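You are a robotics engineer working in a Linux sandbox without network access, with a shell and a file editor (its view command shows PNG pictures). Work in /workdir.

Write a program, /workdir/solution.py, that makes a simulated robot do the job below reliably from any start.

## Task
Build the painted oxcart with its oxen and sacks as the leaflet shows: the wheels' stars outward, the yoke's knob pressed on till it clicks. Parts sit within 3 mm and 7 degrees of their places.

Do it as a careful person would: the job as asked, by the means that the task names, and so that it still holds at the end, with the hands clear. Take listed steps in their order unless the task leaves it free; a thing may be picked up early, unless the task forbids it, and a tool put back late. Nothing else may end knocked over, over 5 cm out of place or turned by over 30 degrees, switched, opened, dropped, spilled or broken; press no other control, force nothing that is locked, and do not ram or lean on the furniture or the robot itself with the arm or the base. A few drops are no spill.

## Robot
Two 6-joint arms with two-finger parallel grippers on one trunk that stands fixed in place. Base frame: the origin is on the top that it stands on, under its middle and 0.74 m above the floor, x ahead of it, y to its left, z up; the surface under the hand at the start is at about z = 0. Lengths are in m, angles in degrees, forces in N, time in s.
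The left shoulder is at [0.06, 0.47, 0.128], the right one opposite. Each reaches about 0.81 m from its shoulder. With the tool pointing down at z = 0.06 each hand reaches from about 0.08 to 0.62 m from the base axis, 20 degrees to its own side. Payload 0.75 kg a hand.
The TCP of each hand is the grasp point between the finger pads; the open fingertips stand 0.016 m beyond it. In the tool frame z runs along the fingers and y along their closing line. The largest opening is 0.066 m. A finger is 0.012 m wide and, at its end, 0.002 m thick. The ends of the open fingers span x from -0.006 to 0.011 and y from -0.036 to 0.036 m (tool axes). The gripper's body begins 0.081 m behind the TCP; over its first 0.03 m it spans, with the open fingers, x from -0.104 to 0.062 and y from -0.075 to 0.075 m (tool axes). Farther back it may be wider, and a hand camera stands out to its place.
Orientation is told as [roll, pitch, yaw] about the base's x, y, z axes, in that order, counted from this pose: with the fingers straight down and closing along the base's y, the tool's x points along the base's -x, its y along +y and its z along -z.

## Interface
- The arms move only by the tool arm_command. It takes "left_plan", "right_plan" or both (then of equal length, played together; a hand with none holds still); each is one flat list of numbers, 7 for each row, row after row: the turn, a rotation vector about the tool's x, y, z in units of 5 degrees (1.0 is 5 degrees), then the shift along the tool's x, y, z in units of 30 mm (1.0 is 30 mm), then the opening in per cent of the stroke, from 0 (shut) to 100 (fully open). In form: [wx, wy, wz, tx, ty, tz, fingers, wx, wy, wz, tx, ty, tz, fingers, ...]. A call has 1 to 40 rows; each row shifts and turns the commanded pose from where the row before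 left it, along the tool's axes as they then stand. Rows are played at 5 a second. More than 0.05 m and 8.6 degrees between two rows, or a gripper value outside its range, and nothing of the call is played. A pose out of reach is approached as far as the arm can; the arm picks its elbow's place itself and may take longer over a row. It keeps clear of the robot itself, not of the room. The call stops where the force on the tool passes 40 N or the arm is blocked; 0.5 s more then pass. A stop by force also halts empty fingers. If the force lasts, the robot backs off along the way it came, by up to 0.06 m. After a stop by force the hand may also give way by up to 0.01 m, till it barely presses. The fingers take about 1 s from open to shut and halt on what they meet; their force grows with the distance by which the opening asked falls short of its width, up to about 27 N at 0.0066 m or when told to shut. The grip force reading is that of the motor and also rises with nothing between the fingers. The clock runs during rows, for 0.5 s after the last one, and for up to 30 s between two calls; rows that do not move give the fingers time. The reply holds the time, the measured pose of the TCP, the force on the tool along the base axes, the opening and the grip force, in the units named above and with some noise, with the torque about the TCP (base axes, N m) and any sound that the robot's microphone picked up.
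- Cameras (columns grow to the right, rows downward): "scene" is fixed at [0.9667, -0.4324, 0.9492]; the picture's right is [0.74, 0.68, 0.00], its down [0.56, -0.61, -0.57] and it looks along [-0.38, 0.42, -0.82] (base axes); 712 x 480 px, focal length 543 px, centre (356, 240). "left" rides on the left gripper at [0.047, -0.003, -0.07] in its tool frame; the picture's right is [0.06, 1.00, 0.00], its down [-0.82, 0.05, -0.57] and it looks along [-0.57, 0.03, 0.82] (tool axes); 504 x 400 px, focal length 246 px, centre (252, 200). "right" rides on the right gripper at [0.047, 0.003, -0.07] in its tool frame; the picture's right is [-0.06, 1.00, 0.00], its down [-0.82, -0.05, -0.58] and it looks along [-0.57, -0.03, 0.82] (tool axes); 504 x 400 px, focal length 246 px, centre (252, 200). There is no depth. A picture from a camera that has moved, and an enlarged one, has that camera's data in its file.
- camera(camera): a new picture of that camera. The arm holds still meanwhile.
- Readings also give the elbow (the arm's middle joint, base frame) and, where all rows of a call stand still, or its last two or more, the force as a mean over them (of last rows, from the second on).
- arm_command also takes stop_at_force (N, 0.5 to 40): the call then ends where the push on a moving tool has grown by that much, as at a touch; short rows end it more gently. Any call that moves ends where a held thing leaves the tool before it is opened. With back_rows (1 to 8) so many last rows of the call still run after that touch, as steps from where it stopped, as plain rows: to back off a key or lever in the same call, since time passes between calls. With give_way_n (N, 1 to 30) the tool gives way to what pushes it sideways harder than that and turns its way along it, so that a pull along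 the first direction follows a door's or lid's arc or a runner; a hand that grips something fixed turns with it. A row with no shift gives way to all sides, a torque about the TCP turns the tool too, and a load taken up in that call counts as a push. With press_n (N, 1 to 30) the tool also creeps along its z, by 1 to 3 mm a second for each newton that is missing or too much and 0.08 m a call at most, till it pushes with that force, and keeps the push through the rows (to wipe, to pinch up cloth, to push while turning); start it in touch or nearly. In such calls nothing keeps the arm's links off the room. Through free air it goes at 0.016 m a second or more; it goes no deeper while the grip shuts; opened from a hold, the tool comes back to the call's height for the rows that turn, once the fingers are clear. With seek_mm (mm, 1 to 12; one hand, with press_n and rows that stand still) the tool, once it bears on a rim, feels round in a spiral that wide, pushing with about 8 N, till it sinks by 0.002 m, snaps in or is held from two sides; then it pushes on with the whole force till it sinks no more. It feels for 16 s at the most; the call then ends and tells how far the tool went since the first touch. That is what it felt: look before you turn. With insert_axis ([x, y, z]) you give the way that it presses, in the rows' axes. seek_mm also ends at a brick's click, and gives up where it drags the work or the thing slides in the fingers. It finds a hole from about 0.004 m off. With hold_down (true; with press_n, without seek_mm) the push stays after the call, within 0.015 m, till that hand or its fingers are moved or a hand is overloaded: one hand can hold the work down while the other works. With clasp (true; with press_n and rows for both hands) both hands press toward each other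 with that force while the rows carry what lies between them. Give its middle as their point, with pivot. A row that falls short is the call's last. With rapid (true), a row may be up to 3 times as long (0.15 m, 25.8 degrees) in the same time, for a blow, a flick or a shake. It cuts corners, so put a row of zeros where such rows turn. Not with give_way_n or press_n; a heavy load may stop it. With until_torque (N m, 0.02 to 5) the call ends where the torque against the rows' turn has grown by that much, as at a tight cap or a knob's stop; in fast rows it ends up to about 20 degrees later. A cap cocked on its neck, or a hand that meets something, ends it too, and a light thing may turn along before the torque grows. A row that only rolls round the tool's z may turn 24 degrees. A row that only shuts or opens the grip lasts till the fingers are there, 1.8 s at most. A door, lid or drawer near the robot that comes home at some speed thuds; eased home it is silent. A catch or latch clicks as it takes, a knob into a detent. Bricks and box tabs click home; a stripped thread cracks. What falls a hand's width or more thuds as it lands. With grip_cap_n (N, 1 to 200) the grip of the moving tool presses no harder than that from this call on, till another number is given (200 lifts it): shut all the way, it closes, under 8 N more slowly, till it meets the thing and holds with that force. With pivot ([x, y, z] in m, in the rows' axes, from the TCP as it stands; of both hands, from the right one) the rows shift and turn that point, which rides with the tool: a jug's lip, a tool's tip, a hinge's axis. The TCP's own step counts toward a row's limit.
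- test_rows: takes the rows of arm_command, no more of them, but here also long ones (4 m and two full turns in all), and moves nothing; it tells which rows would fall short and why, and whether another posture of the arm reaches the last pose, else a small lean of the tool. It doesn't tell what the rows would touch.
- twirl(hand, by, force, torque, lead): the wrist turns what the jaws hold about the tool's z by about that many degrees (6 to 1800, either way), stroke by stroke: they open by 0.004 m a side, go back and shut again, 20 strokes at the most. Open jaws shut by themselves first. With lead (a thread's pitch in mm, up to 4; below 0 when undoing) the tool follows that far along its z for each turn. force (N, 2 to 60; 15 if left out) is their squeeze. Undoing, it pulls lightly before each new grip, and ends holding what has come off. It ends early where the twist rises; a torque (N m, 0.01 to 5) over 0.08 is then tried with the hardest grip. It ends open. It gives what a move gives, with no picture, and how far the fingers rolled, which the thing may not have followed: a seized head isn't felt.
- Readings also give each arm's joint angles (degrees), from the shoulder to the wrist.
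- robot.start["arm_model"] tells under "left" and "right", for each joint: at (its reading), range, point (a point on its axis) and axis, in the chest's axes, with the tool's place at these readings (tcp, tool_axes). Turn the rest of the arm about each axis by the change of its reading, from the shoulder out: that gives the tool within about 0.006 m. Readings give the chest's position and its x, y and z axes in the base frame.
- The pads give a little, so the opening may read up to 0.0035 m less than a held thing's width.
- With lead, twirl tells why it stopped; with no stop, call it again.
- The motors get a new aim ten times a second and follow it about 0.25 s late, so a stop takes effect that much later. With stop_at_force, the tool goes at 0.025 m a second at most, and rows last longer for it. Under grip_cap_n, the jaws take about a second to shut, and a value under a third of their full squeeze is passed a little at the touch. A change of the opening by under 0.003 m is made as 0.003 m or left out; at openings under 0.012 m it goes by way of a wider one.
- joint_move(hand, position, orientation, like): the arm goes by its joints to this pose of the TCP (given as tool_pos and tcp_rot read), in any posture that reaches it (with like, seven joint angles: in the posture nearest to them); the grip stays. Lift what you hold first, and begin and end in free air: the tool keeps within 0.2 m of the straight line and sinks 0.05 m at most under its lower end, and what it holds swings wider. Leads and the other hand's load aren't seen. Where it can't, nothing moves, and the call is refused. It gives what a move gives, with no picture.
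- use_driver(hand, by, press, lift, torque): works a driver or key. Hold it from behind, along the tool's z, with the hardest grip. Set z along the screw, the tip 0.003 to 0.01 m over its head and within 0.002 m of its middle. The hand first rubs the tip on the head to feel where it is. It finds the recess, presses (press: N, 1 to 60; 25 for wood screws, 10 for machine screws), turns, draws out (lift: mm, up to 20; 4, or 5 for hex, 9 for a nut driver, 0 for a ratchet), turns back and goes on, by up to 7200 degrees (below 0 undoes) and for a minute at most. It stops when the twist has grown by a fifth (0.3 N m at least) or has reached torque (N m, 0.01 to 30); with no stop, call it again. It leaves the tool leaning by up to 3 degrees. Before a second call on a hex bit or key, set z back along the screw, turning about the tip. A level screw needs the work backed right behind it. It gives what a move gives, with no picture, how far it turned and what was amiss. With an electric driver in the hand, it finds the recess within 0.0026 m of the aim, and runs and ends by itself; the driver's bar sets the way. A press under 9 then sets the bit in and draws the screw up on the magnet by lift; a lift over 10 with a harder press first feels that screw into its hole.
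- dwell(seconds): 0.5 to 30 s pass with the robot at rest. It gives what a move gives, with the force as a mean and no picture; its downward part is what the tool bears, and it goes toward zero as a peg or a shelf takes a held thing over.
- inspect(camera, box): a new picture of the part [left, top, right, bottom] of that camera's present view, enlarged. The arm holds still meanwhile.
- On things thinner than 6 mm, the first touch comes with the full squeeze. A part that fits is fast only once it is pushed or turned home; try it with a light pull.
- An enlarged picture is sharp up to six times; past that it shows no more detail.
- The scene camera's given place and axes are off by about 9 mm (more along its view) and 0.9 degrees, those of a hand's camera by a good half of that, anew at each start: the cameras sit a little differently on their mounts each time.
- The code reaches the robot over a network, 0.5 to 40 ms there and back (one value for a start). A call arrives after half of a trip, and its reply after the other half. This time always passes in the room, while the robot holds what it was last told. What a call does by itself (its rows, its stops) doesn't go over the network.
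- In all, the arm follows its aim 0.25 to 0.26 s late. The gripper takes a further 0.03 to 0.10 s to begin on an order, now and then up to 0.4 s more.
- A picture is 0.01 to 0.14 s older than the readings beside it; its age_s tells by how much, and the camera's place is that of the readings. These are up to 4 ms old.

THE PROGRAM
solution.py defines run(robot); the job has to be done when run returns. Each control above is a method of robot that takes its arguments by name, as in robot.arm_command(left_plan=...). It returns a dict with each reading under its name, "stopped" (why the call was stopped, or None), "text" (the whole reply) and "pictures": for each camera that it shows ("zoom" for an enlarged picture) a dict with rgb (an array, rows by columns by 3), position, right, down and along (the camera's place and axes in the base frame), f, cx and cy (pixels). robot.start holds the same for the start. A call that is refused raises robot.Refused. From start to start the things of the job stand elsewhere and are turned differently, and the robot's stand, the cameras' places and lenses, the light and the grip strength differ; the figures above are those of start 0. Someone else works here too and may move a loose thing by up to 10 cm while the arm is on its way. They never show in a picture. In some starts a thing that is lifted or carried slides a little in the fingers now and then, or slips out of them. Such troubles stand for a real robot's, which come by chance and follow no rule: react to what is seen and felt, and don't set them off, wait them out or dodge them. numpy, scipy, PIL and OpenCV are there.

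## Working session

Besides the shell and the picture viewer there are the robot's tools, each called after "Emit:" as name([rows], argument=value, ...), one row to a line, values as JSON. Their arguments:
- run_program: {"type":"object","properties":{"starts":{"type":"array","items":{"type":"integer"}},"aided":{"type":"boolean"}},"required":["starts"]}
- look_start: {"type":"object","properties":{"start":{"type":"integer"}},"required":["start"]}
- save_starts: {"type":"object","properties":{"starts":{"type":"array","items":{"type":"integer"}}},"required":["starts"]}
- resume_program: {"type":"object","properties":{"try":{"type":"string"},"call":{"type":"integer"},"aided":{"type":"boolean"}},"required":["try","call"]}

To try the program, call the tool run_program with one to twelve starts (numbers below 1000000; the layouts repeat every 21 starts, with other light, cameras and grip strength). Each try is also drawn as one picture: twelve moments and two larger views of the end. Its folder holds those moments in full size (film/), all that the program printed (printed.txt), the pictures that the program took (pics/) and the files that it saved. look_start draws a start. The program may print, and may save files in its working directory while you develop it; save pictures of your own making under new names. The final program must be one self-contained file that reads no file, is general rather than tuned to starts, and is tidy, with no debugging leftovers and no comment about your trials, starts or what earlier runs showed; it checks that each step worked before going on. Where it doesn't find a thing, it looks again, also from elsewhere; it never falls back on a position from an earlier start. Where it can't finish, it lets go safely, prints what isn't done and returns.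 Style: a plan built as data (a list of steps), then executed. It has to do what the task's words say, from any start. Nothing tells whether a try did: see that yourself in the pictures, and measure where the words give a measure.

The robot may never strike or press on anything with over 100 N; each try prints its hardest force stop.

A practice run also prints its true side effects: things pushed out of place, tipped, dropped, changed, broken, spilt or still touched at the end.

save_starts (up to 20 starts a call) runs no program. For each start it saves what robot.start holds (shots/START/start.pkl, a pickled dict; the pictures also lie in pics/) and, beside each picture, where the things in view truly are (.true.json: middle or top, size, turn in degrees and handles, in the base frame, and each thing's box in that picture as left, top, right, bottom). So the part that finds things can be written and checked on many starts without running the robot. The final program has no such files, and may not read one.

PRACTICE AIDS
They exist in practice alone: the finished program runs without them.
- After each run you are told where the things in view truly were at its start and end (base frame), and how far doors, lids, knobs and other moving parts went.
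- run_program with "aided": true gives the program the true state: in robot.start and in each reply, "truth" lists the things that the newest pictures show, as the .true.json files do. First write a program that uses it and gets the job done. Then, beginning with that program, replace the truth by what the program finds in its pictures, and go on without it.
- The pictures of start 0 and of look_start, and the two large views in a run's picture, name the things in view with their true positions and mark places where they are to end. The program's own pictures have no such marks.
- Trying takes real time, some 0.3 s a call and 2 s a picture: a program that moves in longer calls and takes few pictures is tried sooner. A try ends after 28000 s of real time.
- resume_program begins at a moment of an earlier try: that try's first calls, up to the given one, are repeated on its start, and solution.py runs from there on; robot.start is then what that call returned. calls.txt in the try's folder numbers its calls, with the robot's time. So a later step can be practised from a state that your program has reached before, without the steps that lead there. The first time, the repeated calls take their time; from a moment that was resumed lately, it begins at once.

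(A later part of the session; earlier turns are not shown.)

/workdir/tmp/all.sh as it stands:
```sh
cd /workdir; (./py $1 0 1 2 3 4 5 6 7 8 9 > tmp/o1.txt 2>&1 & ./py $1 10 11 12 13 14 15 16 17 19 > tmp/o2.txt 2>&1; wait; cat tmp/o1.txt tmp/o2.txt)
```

```bash
cd /workdir && time sh tmp/all.sh tmp/t3.py
```

```text
0  sacL0+5> l(-33,-2) b(-60,1) b(-12,-1) whiR4+3 b(1,-25) yokR4+1 lf28 32
1  l(3,-90) l(-25,-0) b(-90,3) b(-12,-1) whiR0+1> b(2,-25) knoL1+0> l(-2,90) lf18 35
2  l(-33,-1) b(-60,3) whiR5+2 b(3,-50) yokR4+1 lf28 15
3  H9 blaR0+0> l(-33,-3) b(-75,-2) linR2+3> whiR1+0> blaR2+1> yokR2+2 knoL3+0> lf28 44
4  l(-1,-50) l(-25,1) b(-60,3) b(-25,-1) blaL1+0> yokR4+1 l(1,50) lf24 18
5  l(-33,-0) b(-60,6) gatR4+3 blaL2+4 lf28 14
6  l(-25,1) b(-75,-1) b(-25,3) blaL2+0> yokR3+2 knoL3+2 lf25 15
7  l(-33,1) l(2,-40) b(-60,2) whiR4+2 blaL1+0> b(7,-90) yokR3+2 knoL1+0> l(-1,40) lf25 23
8  l(-1,-90) l(-25,1) l(0,-25) b(-33,1) whiR1+0> b(3,-40) gatL2+3 yokR6+1 l(0,90) lf35 18
9  l(2,-60) l(-25,-0) b(-25,2) b(-40,6) sidR1+4 whiR7+4 b(-6,-90) yokR5+5 b(6,90) knoL3+0> knoL2+3 l(-1,60) lf20 59
10  l(-0,-90) l(-25,0) b(-60,-4) b(-12,1) whiR2+0> blaL2+0> yokR3+3 knoL3+1 l(1,90) lf18 21
11  l(-2,-90) l(-3,-90) l(-25,1) b(-60,-1) H8 [right side:X] whiR6+1> whiR6+6 blaL4+2 b(7,49) yokL3+3 l(-1,90) l(3,90) lf18 88
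12  l(1,-75) l(-25,0) b(-75,-2) b(-4,-40) sacL4+2 whiR1+0> yokR4+1 knoL2+1> l(0,75) lf19 28
13  l(-9,-90) l(-33,3) l(-0,-25) b(-38,13) b(-19,-57) b(-12,1) linL3+2 staR2+3 b(7,60) b(1,-75) sidL3+3 b(-1,90) b(-12,-0) gatL2+4 b(2,-40) whiR1+3 blaL3+1> l(1,90) lf38 35
14  l(-33,1) l(1,-40) b(-49,-10) b(-8,39) b(-25,-3) gatL2+3 blaL1+4 knoL0+0> l(-0,40) lf25 30
15  l(-33,-1) b(-60,6) whiR5+1 b(0,-60) yokR3+2 knoL2+0> knoR2+3 lf28 23
16  l(-33,-4) l(4,-60) b(-90,0) whiR1+0> blaL2+2 b(6,-40) yokR4+4 knoL2+4 l(-4,60) lf23 48
17  l(-33,-1) b(-60,-3) b(-4,-60) knoL4+3 lf28 25
19  l(-39,-8) l(5,-50) b(-89,11) b(2,-50) whiR7+3 blaL1+0> b(-2,60) yokR6+3 knoL1+0> l(-4,50) lf21 103
real	6m41.114s
user	10m28.197s
sys	0m37.189s
```

```bash
cd /workdir && cat src/g_plan.py src/h_shop.py
```

```text
# ---------------------------------------------------------------- planning grips and ways

PICK_GAP, RELEASE_GAP, STAND_OFF, LIFT = 7 * MM, 4 * MM, 45 * MM, 35 * MM
LONGEST_SPAN = 0.596
SIGHT = unit([-0.45, 0, 0.9])
# Ways to raise the arm for a journey: degrees at the shoulder, and at the elbow to draw the hand in as well.
RAISES = ((0, 0), (3, 0), (8, 8), (7, 0), (18, 16), (15, 0), (25, 0), (38, 0))

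# A stance is where a tool stands, how wide its jaws are open and the way that it can come and leave by.
Stance = namedtuple("Stance", "cost tool opening way_out")


@lru_cache(maxsize=None)
def gripper_cloud():
    """Points on the gripper, closer together near the tips; how each moves with the jaws; the margin it needs."""
    rows = []
    for kind, side in GRIPPER:
        points = SHAPES[kind].skin(2 * MM if side else 6 * MM)
        away = points - PINCH - 25 * MM * EZ
        cells = (8 * np.c_[unit(away), np.log(norm(away))]).round()
        points = points[np.unique(cells, axis=0, return_index=True)[1]]
        rows.append(np.c_[points, np.full(len(points), side / 2)])
    rows = np.random.default_rng(0).permutation(np.vstack(rows))
    return rows[:, :3], np.outer(rows[:, 3], EY), 0.04 * norm(rows[:, :3] - PINCH)


def carry_all(poses, points):
    return points @ np.swapaxes(poses[..., :3, :3], -1, -2) + poses[..., None, :3, 3]


def shift_all(poses, by):
    poses = poses.copy()
    poses[..., :3, 3] += by
    return poses


def room_for(tools, openings, bodies, every=1, far=0.016):
    """How far the gripper stays clear of everything at each of these poses."""
    points, slides, margins = (v[::every] for v in gripper_cloud())
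    points = carry_all(tools, points + np.multiply.outer(openings, slides))
    return (clearance(points, bodies, far) - margins).min(-1)


def links_clear(arm, tools, bodies):
    """Whether upper arm and forearm keep off everything with the tool at each of these poses."""
    q, shoulder = arm.joints(tools)[0] + arm.offsets[:6], arm.shoulder + arm.offsets[9:12]
    pitch = q[:, 1] + UPPER_BEND
    elbow = shoulder + UPPER_ARM * np.c_[np.sin(pitch) * np.cos(q[:, 0]), np.sin(pitch) * np.sin(q[:, 0]), np.cos(pitch)]
    points = np.r_[np.linspace(shoulder, elbow, 9)[3:], np.linspace(elbow, tools[:, :3, 3] - WRIST * tools[:, :3, 2], 9)]
    return clearance(points, bodies, 0.05).min(0) > 0.04


def strain(arm, tools):
    """How awkward each tool pose is for the arm; endless where it is out of reach."""
    q, span = arm.joints(tools)
    cost = ((np.maximum(span - 0.53, 0) / 0.035) ** 3 + (np.maximum(35 * DEG - q[..., 4], 0) / 0.2) ** 2
            + 0.25 * q[..., 3] ** 2 + 0.08 * q[..., 5] ** 2 + 0.8 * (1 + tools[..., 2, 2])
            + (np.maximum(tools[..., 2, :3] @ SIGHT + 0.3, 0) / 0.35) ** 2)
    return np.where((span < LONGEST_SPAN) & ((q > JOINT_LOW) & (q < JOINT_HIGH)).all(-1), cost, np.inf)


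@lru_cache(maxsize=None)
def grips_for(kind):
    """All ways to pinch a kind of part: tool poses in the part's frame, widths and costs."""
    grips = []
    for hold in KINDS[kind].holds:
        for flip, angle, lean in itertools.product(BOTH, range(0, 360, 10), hold.leans):
            approach = rot(hold.closing * angle * DEG)[abs(hold.closing).argmin()]
            turn = tool_rotation(flip * hold.closing, approach) @ rot(EX * lean * DEG)
            grips.append((pose(np.array(hold.point) * MM - turn @ PINCH, turn), hold.width * MM, hold.cost + abs(lean) / 8))
    tools, widths, costs = map(np.array, zip(*grips))
    points, slides, _ = gripper_cloud()
    points = carry_all(tools, points + np.multiply.outer(widths, slides))
    fits = SHAPES[kind].clearance(points.reshape(-1, 3), MM).reshape(len(tools), -1).min(1) > -2.5 * MM
    return tools[fits], widths[fits], costs[fits]


def twins(kind, place, count=36):
    """Poses that look the same as the given one; of a round thing, this many."""
    count = KINDS[kind].fold or count
    return place @ np.array([flat_pose(0, 0, 0, 2 * np.pi * k / count) for k in range(count)])


def landings(kind, place):
    """The poses in which a part may be let go at a place: an ox set on an edge of its base rocks upright."""
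    if kind not in OXEN:
        return twins(kind, place)
    tips = [(pose(EY * -np.sign(angle) * 14 * MM), rot(EX * angle * DEG)) for angle in (0, -6, 6, -12, 12)]
    return place @ np.array([edge @ pose(rotation=turn) @ inv(edge) for edge, turn in tips])


def stances(arm, places, grips, openings, lead, bodies, askew=()):
    """The best stance for each grip on a part at any of these places, as {number of the grip: stance}.

    The part is to be moved by lead from there. Where the shutting jaws can turn the part straight, they may
    stand askew: by pairs of a turn about the vertical and a lean (degrees).
    """
    exact, tools, costs = places[None] @ grips[:, None] @ pose(PINCH), [], []
    for turn, lean in ((0, 0), *askew):
        tool = exact.copy()
        tool[..., :3, :3] = rot(EZ * turn * DEG) @ exact[..., :3, :3] @ rot(EX * lean * DEG)
        tools.append(tool @ pose(-PINCH))
        costs.append(0.7 * strain(arm, tools[-1]) + 0.3 * strain(arm, shift_all(tools[-1], lead)) + (turn ** 2 + lean ** 2) / 250)
    tipping = 40 * (1 - places[:, :3, 2] @ places[0, :3, 2])
    tools, costs = np.concatenate(tools, 1), np.concatenate(costs + tipping, 1)
    usable = np.isfinite(costs)
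    usable[usable] = links_clear(arm, tools[usable], bodies)
    numbers, tools, costs = np.nonzero(usable)[0], tools[usable], costs[usable]
    for every in (40, 8, 1):
        room = room_for(tools, openings[numbers], bodies, every)
        numbers, tools, costs, room = (v[room > 0.5 * MM] for v in (numbers, tools, costs, room))
    costs = costs + (np.maximum(5 * MM - room, 0) / (3 * MM)) ** 2
    order = np.lexsort((costs, numbers))
    order = order[np.arange(len(order)) - np.searchsorted(numbers[order], numbers[order]) < 2]
    numbers, tools, costs, room = (v[order] for v in (numbers, tools, costs, room))
    found = {}
    for upward in (0.5, 0, 1):
        ways = unit(upward * EZ - (1 - upward) * tools[:, :3, 2])
        passing = np.array([shift_all(tools, ways * STAND_OFF * part) for part in (0.2, 0.45, 0.7, 1)])
        left = room_for(passing, openings[numbers], bodies, 3).min(0)
        totals = costs + 0.1 * strain(arm, passing[-1]) + (np.maximum(np.minimum(room, 5 * MM) - left, 0) / (2 * MM)) ** 2
        for number, total, tool, way, spare in zip(numbers, totals, tools, ways, left):
            if spare > 0.5 * MM and total < (found[number].cost - 0.1 if number in found else np.inf):
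                found[number] = Stance(total, tool, openings[number], way)
    return found


def joint_line(a, b):
    count = 1 + int(norm((b - a) / [3.2, 3.2, 4.5, 7, 6, 7]) / DEG)
    return np.linspace(a, b, count + 1)[1:]


def route(arm, goal, bodies):
    """Joint angles that lead to the goal's: clear of the things on the way, but with a load low near the table's edge."""
    load = carry(arm.held.local, arm.held.shape.skin(8 * MM)) if arm.held else PINCH[None]

    def room_along(tools):
        return np.minimum(room_for(tools, arm.width, bodies, 4, 0.035), clearance(carry_all(tools, load), bodies, 0.03).min(1))

    best, least = (np.inf, None), min(0, room_along(arm.tool.pose[None])[0] - MM)
    for raises in sorted(itertools.product(RAISES, repeat=2), key=lambda pair: pair[0][0] + pair[1][0]):
        cost = (raises[0][0] + raises[1][0]) / 30
        if cost >= best[0]:
            break
        high = [q + np.array([0, -min(lift * DEG, max(q[1] - JOINT_LOW[1], 0)), fold * DEG, 0, 0, 0])
                for q, (lift, fold) in zip((arm.q, goal), raises)]
        corners = [arm.q, *high, goal]
        path = np.vstack([joint_line(a, b) for a, b in zip(corners, corners[1:]) if (a != b).any()] or [goal])
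        tools = np.array([arm.tool_at(q) for q in np.vstack([path, (path[1:] + path[:-1]) / 2])])
        room = room_along(tools)
        cost += np.sum((np.maximum(0.025 - room, 0) / 0.015) ** 4)
        if arm.held:
            cost += np.clip((tools[:, 0, 3] - 0.5) / 0.15, 0, 1) ** 2 @ tools[:, 2, 3]
        if cost < best[0] and room.min() > least and links_clear(arm, tools[len(path):], bodies)[2:-2].all():
            best = cost, path
    if best[1] is None:
        raise Trouble(f"the {arm.hand} arm has no clear way")
    return best[1]


def pointing_at(point, ahead, rolls):
    """Tool poses from all sides above that bring a point of the tool's frame to the given one."""
    turns = [rot(EZ * heading * DEG) @ rot(-EY * tilt * DEG) @ DOWN @ rot(EZ * roll * DEG)
             for heading, tilt, roll in itertools.product(range(0, 360, 20), range(5, 70, 12), rolls)]
    return np.array([pose(point - turn @ ahead, turn) for turn in turns])


def viewpoints(arm, point, distance, bodies):
    """Tool poses from which the hand's camera has a clear view of the point, the easiest first."""
    tools = pointing_at(point, SIGHT * distance + arm.eye.local[:3, 3], (0, 180))
    costs = strain(arm, tools) + 3 * (1 + tools[:, 2, :3] @ SIGHT)
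    tools = tools[np.argsort(costs)[:np.isfinite(costs).sum()]]
    tools = tools[links_clear(arm, tools, bodies)]
    lines = point - np.multiply.outer(np.linspace(0.03, distance, 20), tools[:, :3, :3] @ SIGHT)
    return tools[(room_for(tools, STROKE, bodies, 4, 0.045) > 0.03) & (clearance(lines, bodies, MM).min(0) > 0)]


# ---------------------------------------------------------------- what stands where

ON_TABLE = spread(0.01, 0.01, 10, 30, 30, 0.01)
FREE = spread(4, 4, 6, 5, 5, 2)
SNUG = ("linchpin", "stake", "side", "gate", "yoke")
LOOSE_KINDS = ("white ox", "black ox", "yoke", "sack", "sack", "linchpin", "linchpin", "knob")


class Workshop:
    """The arms, the cameras and a model of the things on the table, kept true by looking."""

    def __init__(self, robot):
        self.robot, shots = robot, robot.start["pictures"]
        self.arms = {hand: Arm(robot, hand) for hand in SIDE}
        self.scene = Frame(camera_pose(shots["scene"]))
        self.views = {hand: Picture(shots[hand], arm.eye) for hand, arm in self.arms.items()}
        self.views["scene"] = Picture(shots["scene"], self.scene)
        self.bed, self.leaflet, self.floors, self.things, self.lost = Body("bed"), Body("leaflet"), [], [], []
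        self.false_finds = []

    def around(self, *without):
        return [body for body in self.things if body not in without]

    def in_sight(self, *without):
        return self.around(*without) + [body for arm in self.arms.values() for body in arm.bodies]

    def loose_parts(self):
        return [body for body in self.things if KINDS[body.kind].holds and body.carrier is None]

    def other(self, arm):
        return self.arms[OTHER[arm.hand]]

    def shoot(self, camera, centre=None, radius=None):
        """A new picture: the whole view, or enlarged round a point."""
        view = self.views[camera]
        if centre is None:
            return Picture(self.robot.camera(camera=camera)["pictures"][camera], view.eye)
        pixel, depth = view.project(centre)
        half = view.size / 2 * np.clip(2 * radius * view.f / max(depth, 0.02) / view.size[1], 1 / 6, 0.9)
        pixel = np.clip(pixel, half + 0.01, view.size - half - 0.01)
        reply = self.robot.inspect(camera=camera, box=np.r_[pixel - half, pixel + half].tolist())
        return Picture(reply["pictures"]["zoom"], view.eye)

    # -- getting about

    def go(self, arm, q, gain):
        arm.follow(route(arm, q, self.around(arm.held) + self.other(arm).bodies), gain)

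    def travel(self, arm, tool):
        if not self.other(arm).held:
            self.park(self.other(arm))
        self.go(arm, arm.path_through([tool])[0], 0.3)

    def park(self, *arms):
        for arm in arms:
            rest = np.array([15 * SIDE[arm.hand], -25, 5, 0, 105, 0]) * DEG
            if norm(arm.q - rest) > 10 * DEG:
                self.go(arm, rest, 0)

    # -- finding

    def spot(self, body, camera, whole, spots=None):
        """Look closely where the body may be; returns how sure the best find is, and its pose."""
        others, best = self.in_sight(body), (0.0, None)
        for place in spots or likely_spots(whole, body, others, 5):
            pictures = [self.shoot(name, place, 1.6 * body.shape.radius) for name in dict.fromkeys((camera, "scene"))]
            quality, found = identify(pictures, body, place, others, self.floors)
            quality *= 0.6 ** sum(kind == body.kind and norm(place - middle) < 0.015 + body.shape.radius / 2
                                  for kind, middle in self.false_finds if camera == "scene")
            best = max(best, (quality, found), key=lambda find: find[0])
            if best[0] > 0.55:
                break
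        note("spot", body.kind, camera, round(best[0], 2))  # dev
        return best

    def find_fixture(self, body, whole, near):
        quality, place = self.spot(body, "scene", whole, [near, *likely_spots(whole, body, self.in_sight(body), 3)])
        if quality < 0.1:
            raise Trouble(f"the {body.kind} isn't to be seen")
        body.pose = flat_pose(*place[:2, 3], 0, yaw_of(place))
        self.things = self.around(body) + [body]
        fit([(whole, body)], {body: ON_TABLE}, self.in_sight(), (20, 12, 8, 5))
        body.home = body.pose
        return body

    def survey(self):
        """Find the bed, the trays and all parts, and set the scene camera right by them."""
        self.things, self.floors, self.lost, whole = [], [], [], self.shoot("scene")
        camera = {self.scene: spread(0.7, 0.7, 0.7, 10, 10, 10)}
        centre = self.find_fixture(self.bed, whole, np.r_[TABLE.mean(0), 0.05]).pose[:3, 3]
        fit([(whole, self.bed)], {self.bed: ON_TABLE, **camera}, self.in_sight(), (15, 10, 6, 4))
        trays = {side: self.find_fixture(Body(hand + " tray"), whole, centre + [0, 0.3 * side, 0.01])
                 for hand, side in SIDE.items()}
        self.floors = list(self.things)
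        floors = dict.fromkeys(self.floors, ON_TABLE)
        fit([(whole, body) for body in self.floors], {**floors, **camera}, self.in_sight(), (15, 10, 6, 4))
        racked = [Body(kind, place, tray) for side, tray in trays.items() for kind, place in racked_parts(-side)]
        self.things += racked
        sights = self.sights([self.shoot("scene", body.middle, 0.8 * body.shape.radius) for body in self.floors], self.things)
        fit(sights, {**floors, **camera}, self.in_sight(), (12, 8, 5, 3, 2, 1))
        for part in racked:
            part.ride_on(None)
        self.find_fixture(self.leaflet, whole, centre + [-0.33, 0, 0.135])

    def seek_lost(self, camera):
        """Returns the lost parts that this camera finds."""
        whole, found = self.shoot(camera), []
        for part in list(self.lost):
            quality, place = self.spot(part, camera, whole)
            if quality > (0.22 if camera == "scene" else 0.35):
                part.pose = place
                self.lost.remove(part)
                self.things.append(part)
                found.append(part)
        return found

    def confirm(self, part):
        """Check a find from a second side; it may turn out to lie otherwise, or not to be there."""
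        arms = sorted(self.arms.values(), key=lambda arm: norm(arm.shoulder - part.middle))
        for arm in arms:
            if not arm.held and self.view(arm, part.middle, 0.17 + part.shape.radius):
                self.look(arm)
                quality, place = self.spot(part, arm.hand, None, [part.middle])
                if quality > 0.3:
                    note("confirmed", part.kind, np.array(mismatch(part.kind, place, part.pose)) / [MM, DEG])  # dev
                    part.pose = place
                else:
                    self.false_finds.append((part.kind, part.middle))
                    self.lose(part)
                return

    def search(self):
        """Look for the lost parts from above, and then with the hands' cameras all over the table."""
        self.park(*self.arms.values())
        for part in sorted(self.seek_lost("scene"), key=lambda part: part.middle[1]):
            self.confirm(part)
        for (x, y), arm in itertools.product(((0.45, 0.36), (0.48, 0.14), (0.6, 0.34), (0.45, 0.52)), self.arms.values()):
            if self.lost and not arm.held and self.view(arm, np.array([x, y * SIDE[arm.hand], 0.02]), 0.3):
                self.look(arm)
                self.seek_lost(arm.hand)

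    def lose(self, part):
        note("! lost", part.kind)  # dev
        for arm in self.arms.values():
            arm.held = None if arm.held is part else arm.held
        part.ride_on(None)
        self.things.remove(part)
        self.lost.append(part)

    def missing(self, part, picture):
        """Whether a picture that should show the part doesn't."""
        trial = Body(part.kind, part.pose)
        agreeing, expected = fit([(picture, trial)], {trial: FREE}, self.in_sight(part), (4, 2)).count([trial])
        return agreeing < (0.3 * expected - 3 if part.carrier is None else 0.2 * expected - 6)

    def review(self):
        """Check that everything still stands where it is thought to, and look for what doesn't."""
        pictures, count = [self.overview(floor) for floor in self.floors], len(self.lost)
        for floor, picture in zip(self.floors, pictures):
            if not self.track(floor, picture):
                self.park(*self.arms.values())
                self.track(self.find_fixture(floor, self.shoot("scene"), floor.middle), self.overview(floor))
        for part in [body for body in self.things if KINDS[body.kind].holds and body.carrier in (None, self.bed)]:
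            showing = [picture for picture in pictures if picture.shows(picture.project(part.middle)[0], 20)]
            if all(self.missing(part, picture) for picture in showing):
                if self.missing(part, self.shoot("scene", part.middle, 1.3 * part.shape.radius)):
                    self.lose(part)
        if len(self.lost) > count:
            self.search()

    # -- measuring

    @staticmethod
    def sights(pictures, bodies):
        return [(picture, body) for picture in pictures for body in bodies if picture.may_show(body)]

    def mount_camera(self, arm):
        """Measure how the hand's camera sits by the fingers' outlines."""
        sights = []
        for opening in (0.014, 0.036, STROKE):
            arm.grip(opening)
            picture = self.shoot(arm.hand)
            sights += [(picture, Body(finger.kind, finger.local, arm.tool)) for finger in arm.fingers]
        given, tries = arm.eye.local, []
        for ahead in (0, -10 * MM, 10 * MM):
            arm.eye.local = given @ pose(ahead * EZ)
            result = fit(sights, {arm.eye: spread(0.4, 0.4, 0.4, 8, 8, 8)}, [], (8, 6, 4, 3, 2, 1, 0.6))
            tries.append((result.share([finger for _, finger in sights]), arm.eye.local))
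        arm.eye.local = max(tries, key=lambda t: t[0])[1]
        note("mount", arm.hand, max(t[0] for t in tries), arm.eye.local[:3, 3] / MM)  # dev

    def overview(self, floor):
        return self.shoot("scene", floor.middle, 0.75 * floor.shape.radius)

    def track(self, floor, picture):
        """Follow the bed or a tray if it has slid a little; returns whether it was seen."""
        believed, tries = floor.pose, []
        for reaches in ((3, 2, 1), (12, 8, 5, 3, 2, 1), (28, 20, 12, 8, 5, 3, 2, 1)):
            floor.pose = believed
            tries.append((fit([(picture, floor)], {floor: ON_TABLE}, self.in_sight(), reaches).share([floor]), floor.pose))
            if tries[-1][0] > 0.7:
                break
        share, floor.pose = max(tries, key=lambda t: t[0])
        if len(tries) > 1: note("track", floor.kind, np.array([t[0] for t in tries]), twist_between(believed, floor.pose)[2:5] / TWIST_UNITS[2:5])  # dev
        return share > 0.42

    def look(self, arm, part=None, doubt=FREE):
        """Measure the tool, the bed and a part together, from the hand's camera and the scene camera."""
        floor = min(self.floors, key=lambda body: norm(body.middle - carry(arm.eye.pose, 0.1 * EZ)))
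        pictures = [self.overview(floor), self.shoot(arm.hand)]
        if part:
            cameras = ("scene", arm.hand) if part.shape.radius < 0.04 else ("scene",)
            pictures += [self.shoot(camera, part.middle, part.shape.radius + 0.012) for camera in cameras]
        if not self.track(floor, pictures[0]):
            raise Trouble(f"the {floor.kind} has been moved")
        loose = {arm.tool: arm.expect(), **dict.fromkeys(self.floors, spread(0.01, 0.01, 0.3, 1, 1, 0.01))}
        marks = [body for body in self.around(part) if body in self.floors or body.carrier is self.bed and body.kind in SNUG]
        if np.trace(loose[arm.tool][:3, :3]) > (2.5 * DEG) ** 2:
            self.get_bearings(arm, pictures[1], loose[arm.tool])
        reach = max(4, 2.5 * np.sqrt(np.diag(loose[arm.tool]) @ [0.02, 0.02, 0.02, 1, 1, 1]) / MM)
        sights = self.sights(pictures, marks) + self.sights(pictures[::2], arm.fingers)
        if part:
            sights, loose[part], before = sights + self.sights(pictures, [part]), doubt, part.local
        result = fit(sights, loose, self.in_sight(), [r for r in (14, 9, 6, 4, 2.5, 1.5, 0.8) if r <= reach])
        if part and min(result.credit(part, eye) for eye in (arm.eye, self.scene)) < 0.55:
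            self.catch_up(arm, part, pictures)
            result = fit(sights, loose, self.in_sight(), (2.5, 1.5, 0.8))
        if part:
            part.local = nearest_twin(part.kind, part.local, before)
        show(self, arm, pictures, marks, [part] if part else [], result)  # dev
        if result.share(marks + [part], arm.eye) > 0.3:
            arm.learn(result.covariance[arm.tool])
        arm.tool.pose = arm.tool_at(arm.q)
        return result

    def catch_up(self, arm, part, pictures):
        """Find a part that has turned or slid too far for its edges to be followed."""
        believed, tries = part.pose, []
        pivot = arm.tool.pose @ pose(PINCH) if part is arm.held else pose(part.middle, rot(EX * np.pi / 2))
        changes = [pose(rotation=rot(EY * angle * DEG)) for angle in (0, 12, -12, 26, -26, 45, -45, 70, -70)]
        for change in changes + [pose(8 * MM * s * axis) for s in BOTH for axis in (EX, EZ)]:
            part.pose = pivot @ change @ inv(pivot) @ believed
            result = fit(self.sights(pictures, [part]), {part: spread(6, 6, 6, 5, 5, 5)}, self.in_sight(), (7, 4, 2.5, 1.5))
            agreeing, expected = result.count([part])
            merit = agreeing - 0.45 * expected
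            tries.append((merit if tries else max(merit, 0) + 0.15 * agreeing + 10, part.pose))
        note("catch up", np.array([t[0] for t in tries]).round())  # dev
        part.pose = max(tries, key=lambda t: t[0])[1]

    def get_bearings(self, arm, picture, doubt):
        """Bring a tool that may be degrees off roughly in line with its camera's picture."""
        believed, axes, tries = arm.tool.pose, arm.eye.pose[:3, :2], []
        marks = [body for body in self.things if body.kind != "leaflet"]
        for turn in itertools.product((0, -4, 4), repeat=2):
            arm.tool.pose = nudged(believed, np.r_[axes @ turn * DEG, 0, 0, 0])
            result = fit(self.sights([picture], marks), {arm.tool: doubt}, self.in_sight(), (20, 14, 9, 6, 3))
            tries.append((result.share(marks), arm.tool.pose))
            if tries[-1][0] > 0.55:
                break
        note("bearings", np.array([t[0] for t in tries]))  # dev
        arm.tool.pose = max(tries, key=lambda t: t[0])[1]

    def view(self, arm, point, distance=0.2, choice=0):
        """Carry the hand's camera to where it sees the point; choice 0 is the easiest place and 1 the hardest."""
        tools = viewpoints(arm, point, distance, self.things)
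        if len(tools):
            arm.opening = STROKE
            self.travel(arm, tools[int(choice * (len(tools) - 1))])
        return len(tools) > 0

    def calibrate(self, arm):
        """Learn the arm's errors from looks at its tray and at the bed."""
        tray = next(body for body in self.floors if body.kind.startswith(arm.hand))
        deck = carry(self.bed.pose, np.array([AXLE_X, 0, DECK_TOP]) * MM)
        racks = carry(tray.pose, [0.05, -0.03 * SIDE[arm.hand], 0.06])
        stops = ((racks, 0.24, 0), (deck, 0.2, 0), (racks, 0.2, 0.3), (deck, 0.16, 0.3), (deck, 0.16, 0.6))
        for number, (point, distance, choice) in enumerate(stops):
            seen = self.view(arm, point, distance, choice)
            if number == 0:
                self.mount_camera(arm)
            if seen:
                try:
                    self.look(arm)
                except Trouble:
                    self.review()

    def prepare(self):
        for arm in self.arms.values():
            arm.glide(shifted(arm.tool.pose, EZ * max(0.0, 0.31 - arm.tool.pose[2, 3])), 0.03, 0)
            self.park(arm)
        self.survey()
        for arm in self.arms.values():
            self.calibrate(arm)
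        self.review()
        self.lost += [Body(kind) for kind in LOOSE_KINDS]
        self.search()
```

```bash
cd /workdir && cat src/i_move.py
```

```text
# ---------------------------------------------------------------- choosing the next move

# A move takes a part in one stance and gives it up in another: where a step says, or to the move of the other hand.
Move = namedtuple("Move", "cost arm part grip width pick put step receiver", defaults=(None,) * 8)
Push = namedtuple("Push", "cost arm body stance point by", defaults=(None,) * 5)
DETOUR, HANDOVER = 3.0, 6.0
FIRM_RESTS = {"linchpin": (1,), "stake": (1,), "side": (1,), "gate": (1,), "knob": (0, 1)}
# What can be slid with the shut fingertips: the middle and the radius of its footing, and the points (mm)
# to push it at, each with the way to push and the way that the fingers should point.
Slide = namedtuple("Slide", "middle radius touches")
SLIDES = {
    "leaflet": Slide(-0.05 * EX, 0.2, [*(((-14, y, 28), -EX, -EZ) for y in range(-180, 181, 45)),
                                       *(((x, s * 212, -30 - 1.7 * x), -s * EY, -EX) for x in (-40, -65, -90) for s in BOTH)]),
    "bed": Slide(-0.015 * EX, 0.128, [*(((x, s * 88, 10), -s * EY, -EZ) for x in (-142, -75, -15, 60, 140) for s in BOTH),
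                                      *(((AXLE_X + e * 6, s * 72, AXLE_Z - 11), -e * EX, -EZ) for e in BOTH for s in BOTH),
                                      *(((-6, s * 30, 78), -EX, -EZ) for s in BOTH), ((POLE_PIN_X - 5, 0, 94), EX, -EZ)])}


def cheapest(moves):
    return min([Move(np.inf), *moves], key=lambda move: move.cost)


def slid(body, point, by):
    """Where a body ends when a fingertip carries this point of it along."""
    slide, place = SLIDES[body.kind], body.pose
    for _ in range(5):
        middle, lever = carry(place, slide.middle), place[:3, :3] @ (point - slide.middle) * [1, 1, 0]
        turn = np.cross(lever, by / 5) / (slide.radius ** 2 + lever @ lever)
        place = pose(middle + by / 5 - np.cross(turn, lever), rot(turn)) @ pose(-middle) @ place
    return place


def few_best(found, count):
    return sorted(found, key=lambda number: found[number].cost)[:count]


def well_apart(a, b):
    """Whether two hands could work at these tool poses without meeting."""
    gaps = norm(carry_all(a, PINCH - np.outer((0, 0.09, 0.2), EZ)) - carry_all(b, PINCH - np.outer((0, 0.09, 0.2), EZ)))
    return (gaps > (0.018, 0.115, 0.22)).all(-1)


class Planner:
    """Works out which arm takes which part by which grip, and how to change grip where no one grip will do."""

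    def __init__(self, shop):
        self.shop, self.arms = shop, list(shop.arms.values())
        # Tool poses that the present step has been tried from; others come to be preferred.
        self.tried = []

    def lead_of(self, step):
        return self.shop.bed.pose[:3, :3] @ step.way * -(step.depth + step.lead)

    def staleness(self, tool):
        return sum(np.exp(-np.sum(((tool - other)[:3] / [0.8, 0.8, 0.8, 0.03]) ** 2)) for other in self.tried)

    def options(self, part, grips, places, gap, lead, askew=()):
        """For each arm, its stances for the part at these places."""
        tools, widths, costs = grips
        bodies, openings = self.shop.around(part) + [Body(part.kind, places[0])], np.minimum(widths + 2 * gap, STROKE)
        return {arm: {n: stance._replace(cost=stance.cost + costs[n] + self.staleness(stance.tool))
                      for n, stance in stances(arm, places, tools, openings, lead, bodies, askew).items()}
                for arm in self.arms}

    def picks(self, part, place):
        gap, askew = PICK_GAP, [(turn, 0) for turn in (-10, 10, -20, 20) if part.kind in (*OXEN, "yoke")]
        if part.kind == "wheel" and place[2, 2] < -0.7:
            gap, askew = 1.5 * PICK_GAP, [(0, s * lean) for s in BOTH for lean in (15, 22, 30)]
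        if part.kind in OXEN and place[2, 2] > 0.9:
            return self.options(part, grips_for(part.kind), landings(part.kind, place), 2 * PICK_GAP, LIFT * EZ, askew)
        return self.options(part, grips_for(part.kind), twins(part.kind, place), gap, LIFT * EZ, askew)

    def puts(self, part, grips, step):
        places = landings(part.kind, self.shop.bed.pose @ step.place)
        return self.options(part, grips, places, STROKE if part.kind in OXEN else RELEASE_GAP, self.lead_of(step))

    def beginnings(self, part):
        """The grips that a part can be taken by, with their stances; of a held part, the one that it is in."""
        for arm in self.arms:
            if arm.held is part:
                grips = inv(part.local)[None], np.array([arm.width + MM]), np.zeros(1)
                return grips, {arm: {0: Stance(0, None, 0, None)}}
        return grips_for(part.kind), self.picks(part, part.pose)

    @staticmethod
    def paired(part, grips, picks, puts, step):
        return cheapest(Move(picks[arm][n].cost + puts[arm][n].cost - grips[2][n], arm, part, grips[0][n], grips[1][n],
                             picks[arm][n], puts[arm][n], step) for arm in picks for n in picks[arm].keys() & puts[arm].keys())

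    def free_places(self, part, keep_clear):
        """Poses in which the part would rest firmly, well away from everything else."""
        spots = np.array(list(itertools.product(np.arange(0.3, 0.6, 0.03), np.arange(-0.45, 0.5, 0.025), [0.03])))
        others, places = self.shop.around(part) + keep_clear, []
        for rest, turn in rest_rotations(part.kind, 20):
            if rest not in FIRM_RESTS.get(part.kind, (0,)):
                continue
            bottom = (part.shape.points @ turn[2]).min()
            foot = np.unique((part.shape.skin(6 * MM) @ turn.T / 0.01 * [1, 1, 0]).round(), axis=0)
            foot = np.unique((foot[:, None] + box(-1, 1, -1, 1, 0, 0)).reshape(-1, 3), axis=0) * 0.01 + spots[:, None]
            levels = floor_height(foot, self.shop.floors)
            foot[..., 2] = levels + 3 * MM
            room = clearance(np.array([foot + EZ * z for z in (0, 0.02, 0.045, 0.07)]), others, 2 * MM).min((0, 2))
            places += [pose((*spot[:2], level.max() - bottom), turn)
                       for spot, level, free in zip(spots, levels, room) if free > MM and np.ptp(level) < MM]
        return np.array(places).reshape(-1, 4, 4)

    def by_way_of_table(self, part, grips, picks, puts=None):
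        """The move to a free place from which the part can be taken on to one of the puts, or just out of the way."""
        bed = self.shop.bed.pose
        places = self.free_places(part, [] if puts else [Body("work space", bed)])
        turns = twins(part.kind, pose(), 12)

        def least(tools, options):
            return np.min([np.full(len(places), np.inf)] + [
                strain(arm, places[:, None] @ (turns @ tools[n])).min(1) + found[n].cost
                for arm, found in options.items() for n in few_best(found, 30)], 0)

        bounds, best = least(grips[0], picks) + (least(grips_for(part.kind)[0], puts) if puts else 0), Move(np.inf)
        for k in np.argsort(bounds)[:150:3]:
            if bounds[k] + 1 >= best.cost:
                break
            stop = Step("a free place", part.kind, inv(bed) @ places[k], -EZ, 0, 25 * MM)
            move = self.paired(part, grips, picks, self.puts(part, grips, stop), stop)
            if move.arm and puts:
                onward = self.paired(part, grips_for(part.kind), self.picks(part, places[k]), puts, None)
                move = move._replace(cost=move.cost + onward.cost)
            best = cheapest([best, move])
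        return best._replace(cost=best.cost + DETOUR)

    def by_way_of_other_hand(self, part, grips, picks, puts):
        """The move that passes the part to the other hand, which sets it in or passes it back in a better grip."""
        (tools, widths, costs), turns = grips_for(part.kind), twins(part.kind, pose(), 8)
        attitudes = Rotation.random(600, random_state=len(self.tried)).as_matrix()
        meetings = np.array([pose((0.44, 0, 0.28), attitude) for attitude in attitudes])
        aloft, moves = pose(EZ), []
        for giver in [arm for arm in picks if picks[arm]]:
            taker, onward = self.shop.other(giver), np.full(len(tools), np.inf)
            for n in few_best(puts[giver], 20):
                beside = well_apart(turns[:, None] @ tools[n], tools).any(0) & (widths == widths[n])
                onward[beside] = np.minimum(onward, puts[giver][n].cost + costs + HANDOVER + 2)[beside]
            for n, stance in puts[taker].items():
                onward[n] = min(onward[n], stance.cost)
            numbers = np.repeat(np.flatnonzero(np.isfinite(onward)), len(turns))
            seconds = np.tile(turns, (len(numbers) // len(turns), 1, 1)) @ tools[numbers]
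            openings = np.minimum(widths[numbers] + 2 * PICK_GAP, STROKE)
            for n in few_best(picks[giver], 12)[::2]:
                grip, width = grips[0][n], grips[1][n]
                opening = min(width + 2 * RELEASE_GAP, STROKE)
                hand = [Body(kind, aloft @ grip @ pose(EY * side * opening / 2)) for kind, side in GRIPPER]
                rows = np.flatnonzero(well_apart(grip, seconds))
                rows = rows[np.argsort(onward[numbers[rows]], kind="stable")[:1200]]
                room = np.min([room_for(aloft @ seconds[rows] @ pose(-EZ * back), openings[rows], hand, 3)
                               for back in (0, 0.025, 0.07)], 0)
                rows, room = rows[room > 3 * MM][:300], room[room > 3 * MM][:300]
                if not len(rows):
                    continue
                totals = (strain(giver, meetings @ grip)[:, None] + strain(taker, meetings[:, None] @ seconds[rows])
                          + onward[numbers[rows]] + (np.maximum(10 * MM - room, 0) / (4 * MM)) ** 2)
                for m in np.argsort(totals.min(1))[:30]:
                    k = rows[totals[m].argmin()]
                    both = meetings[m] @ np.array([grip, seconds[k]])
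                    if room_for(both, STROKE, self.shop.around(part), 4, 0.04).min() > 0.025:
                        give, take = (Stance(0, tool, wide, -1.7 * tool[:3, 2]) for tool, wide in zip(both, (opening, openings[k])))
                        moves.append(Move(picks[giver][n].cost + totals[m].min() + HANDOVER, giver, part, grip, width,
                                          picks[giver][n], give, None, Move(0, taker, part, seconds[k], widths[numbers[k]], take)))
                        break
        return cheapest(moves)

    def in_the_way(self, step):
        """The part that is in a hand, or else those that lie where the step's part has to pass."""
        goal, lead = self.shop.bed.pose @ step.place, self.lead_of(step)
        sweep = [Body(step.kind, shifted(goal, lead * share + EZ)) for share in np.linspace(0, 1, 6)]
        return [arm.held for arm in self.arms if arm.held] or [
            part for part in self.shop.loose_parts()
            if clearance(carry(part.pose, part.shape.skin(5 * MM)) + EZ, sweep, 6 * MM).min() < 5 * MM]

    def nearer_arm(self, part):
        return min(self.arms, key=lambda arm: norm(arm.shoulder - part.middle))

    def parts_for(self, steps):
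        """The parts to choose from for the first step, so that the later ones are left parts on their side."""
        parts = [part for part in self.shop.loose_parts() if part.kind == steps[0].kind]
        goals = [(self.shop.bed.pose @ step.place)[:3, 3] for step in steps if step.kind == steps[0].kind]
        order = min(itertools.permutations(parts), key=lambda order: sum(
            norm(goal - self.nearer_arm(part).shoulder) ** 8 for goal, part in zip(goals, order)))
        return self.in_the_way(steps[0])[:1] or [part for part in parts if self.nearer_arm(part) is self.nearer_arm(order[0])]

    def set_aside(self, part):
        grips, picks = self.beginnings(part)
        move = self.by_way_of_table(part, grips, picks)
        if move.arm:
            return move
        places = self.free_places(part, [Body("work space", self.shop.bed.pose)])
        puts = self.options(part, grips_for(part.kind), places[::1 + len(places) // 30], RELEASE_GAP, LIFT * EZ)
        return self.by_way_of_other_hand(part, grips, picks, puts)

    def next_move(self, step, parts):
        if parts[0].kind != step.kind:
            return self.set_aside(parts[0])
        choices = [(part, *self.beginnings(part)) for part in parts]
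        best = cheapest(self.paired(part, grips, picks, self.puts(part, grips, step), step) for part, grips, picks in choices)
        for detour, price in ((self.by_way_of_table, DETOUR), (self.by_way_of_other_hand, HANDOVER)):
            for part, grips, picks in choices:
                if best.cost > price + 3:
                    best = cheapest([best, detour(part, grips, picks, self.puts(part, grips_for(part.kind), step))])
        return best

    def awkwardness(self, step, part):
        """What the easiest way to set the part in would cost."""
        return max(2, min([30] + [stance.cost + HANDOVER * (arm is not self.nearer_arm(part))
                                  for arm, found in self.puts(part, grips_for(part.kind), step).items() for stance in found.values()]))

    def next_press(self, part):
        """The move that sets the shut fingertips on top of the part, as upright as the arm allows."""
        above = carry(part.pose, EZ * (part.shape.points[:, 2].max() + 6 * MM))
        tools = inv(part.pose) @ pointing_at(above, TIP_CORNER, (-20, 0, 20))
        return cheapest(Move(stance.cost + 6 * (1 + stance.tool[2, 2]), arm, part, pick=stance) for arm in self.arms
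                        for stance in stances(arm, part.pose[None], tools, np.zeros(len(tools)), LIFT * EZ, self.shop.things).values())

    def next_push(self, body, trouble):
        """The push that lessens trouble() the most, if one is worth it."""
        things, now, best = self.shop.things, body.pose, Push(trouble() - 1)
        standing_by = [other for other in things if body not in other.chain()]
        hull = np.vstack([carry(inv(now) @ other.pose, other.shape.skin(0.012)) for other in self.shop.around(*standing_by)])
        hull[:, 2] = np.maximum(hull[:, 2], 8 * MM)

        def room(place):
            return np.array([other.shape.clearance(carry(inv(other.pose) @ place, hull), 0.012).min() for other in standing_by])

        least = room(now) - 2 * MM
        for point, way, pointing in SLIDES[body.kind].touches:
            point, way = np.array(point) * MM, now[:3, :3] @ way
            tools = inv(now) @ pointing_at(carry(now, point) - way * 0.013, TIP, (0, 90, 180, 270))
            tools = tools[tools[:, :3, 2] @ pointing > 0.25]
            found = {arm: list(stances(arm, now[None], tools, np.zeros(len(tools)), way * 0.02, things).values()) for arm in self.arms}
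            for distance in (0.012, 0.025, 0.033, 0.04, 0.05, 0.06, 0.075, 0.09):
                after = slid(body, point, way * distance)
                if (room(after) < least).any() or gap_between(now, after)[1] > 14 * DEG:
                    break
                body.pose = after
                cost = trouble() + 15 * distance
                for arm in [arm for arm in found if found[arm] and cost < best.cost]:
                    ends = np.array([shifted(stance.tool, way * distance) for stance in found[arm]])
                    costs = cost + 0.2 * (strain(arm, ends) + [stance.cost for stance in found[arm]])
                    costs[(room_for(ends, 0, things, 2) < MM) | ~links_clear(arm, ends, things)] = np.inf
                    best = cheapest([best, Push(costs.min(), arm, body, found[arm][costs.argmin()], point, way * distance)])
                body.pose = now
        return best if best.arm else None
```

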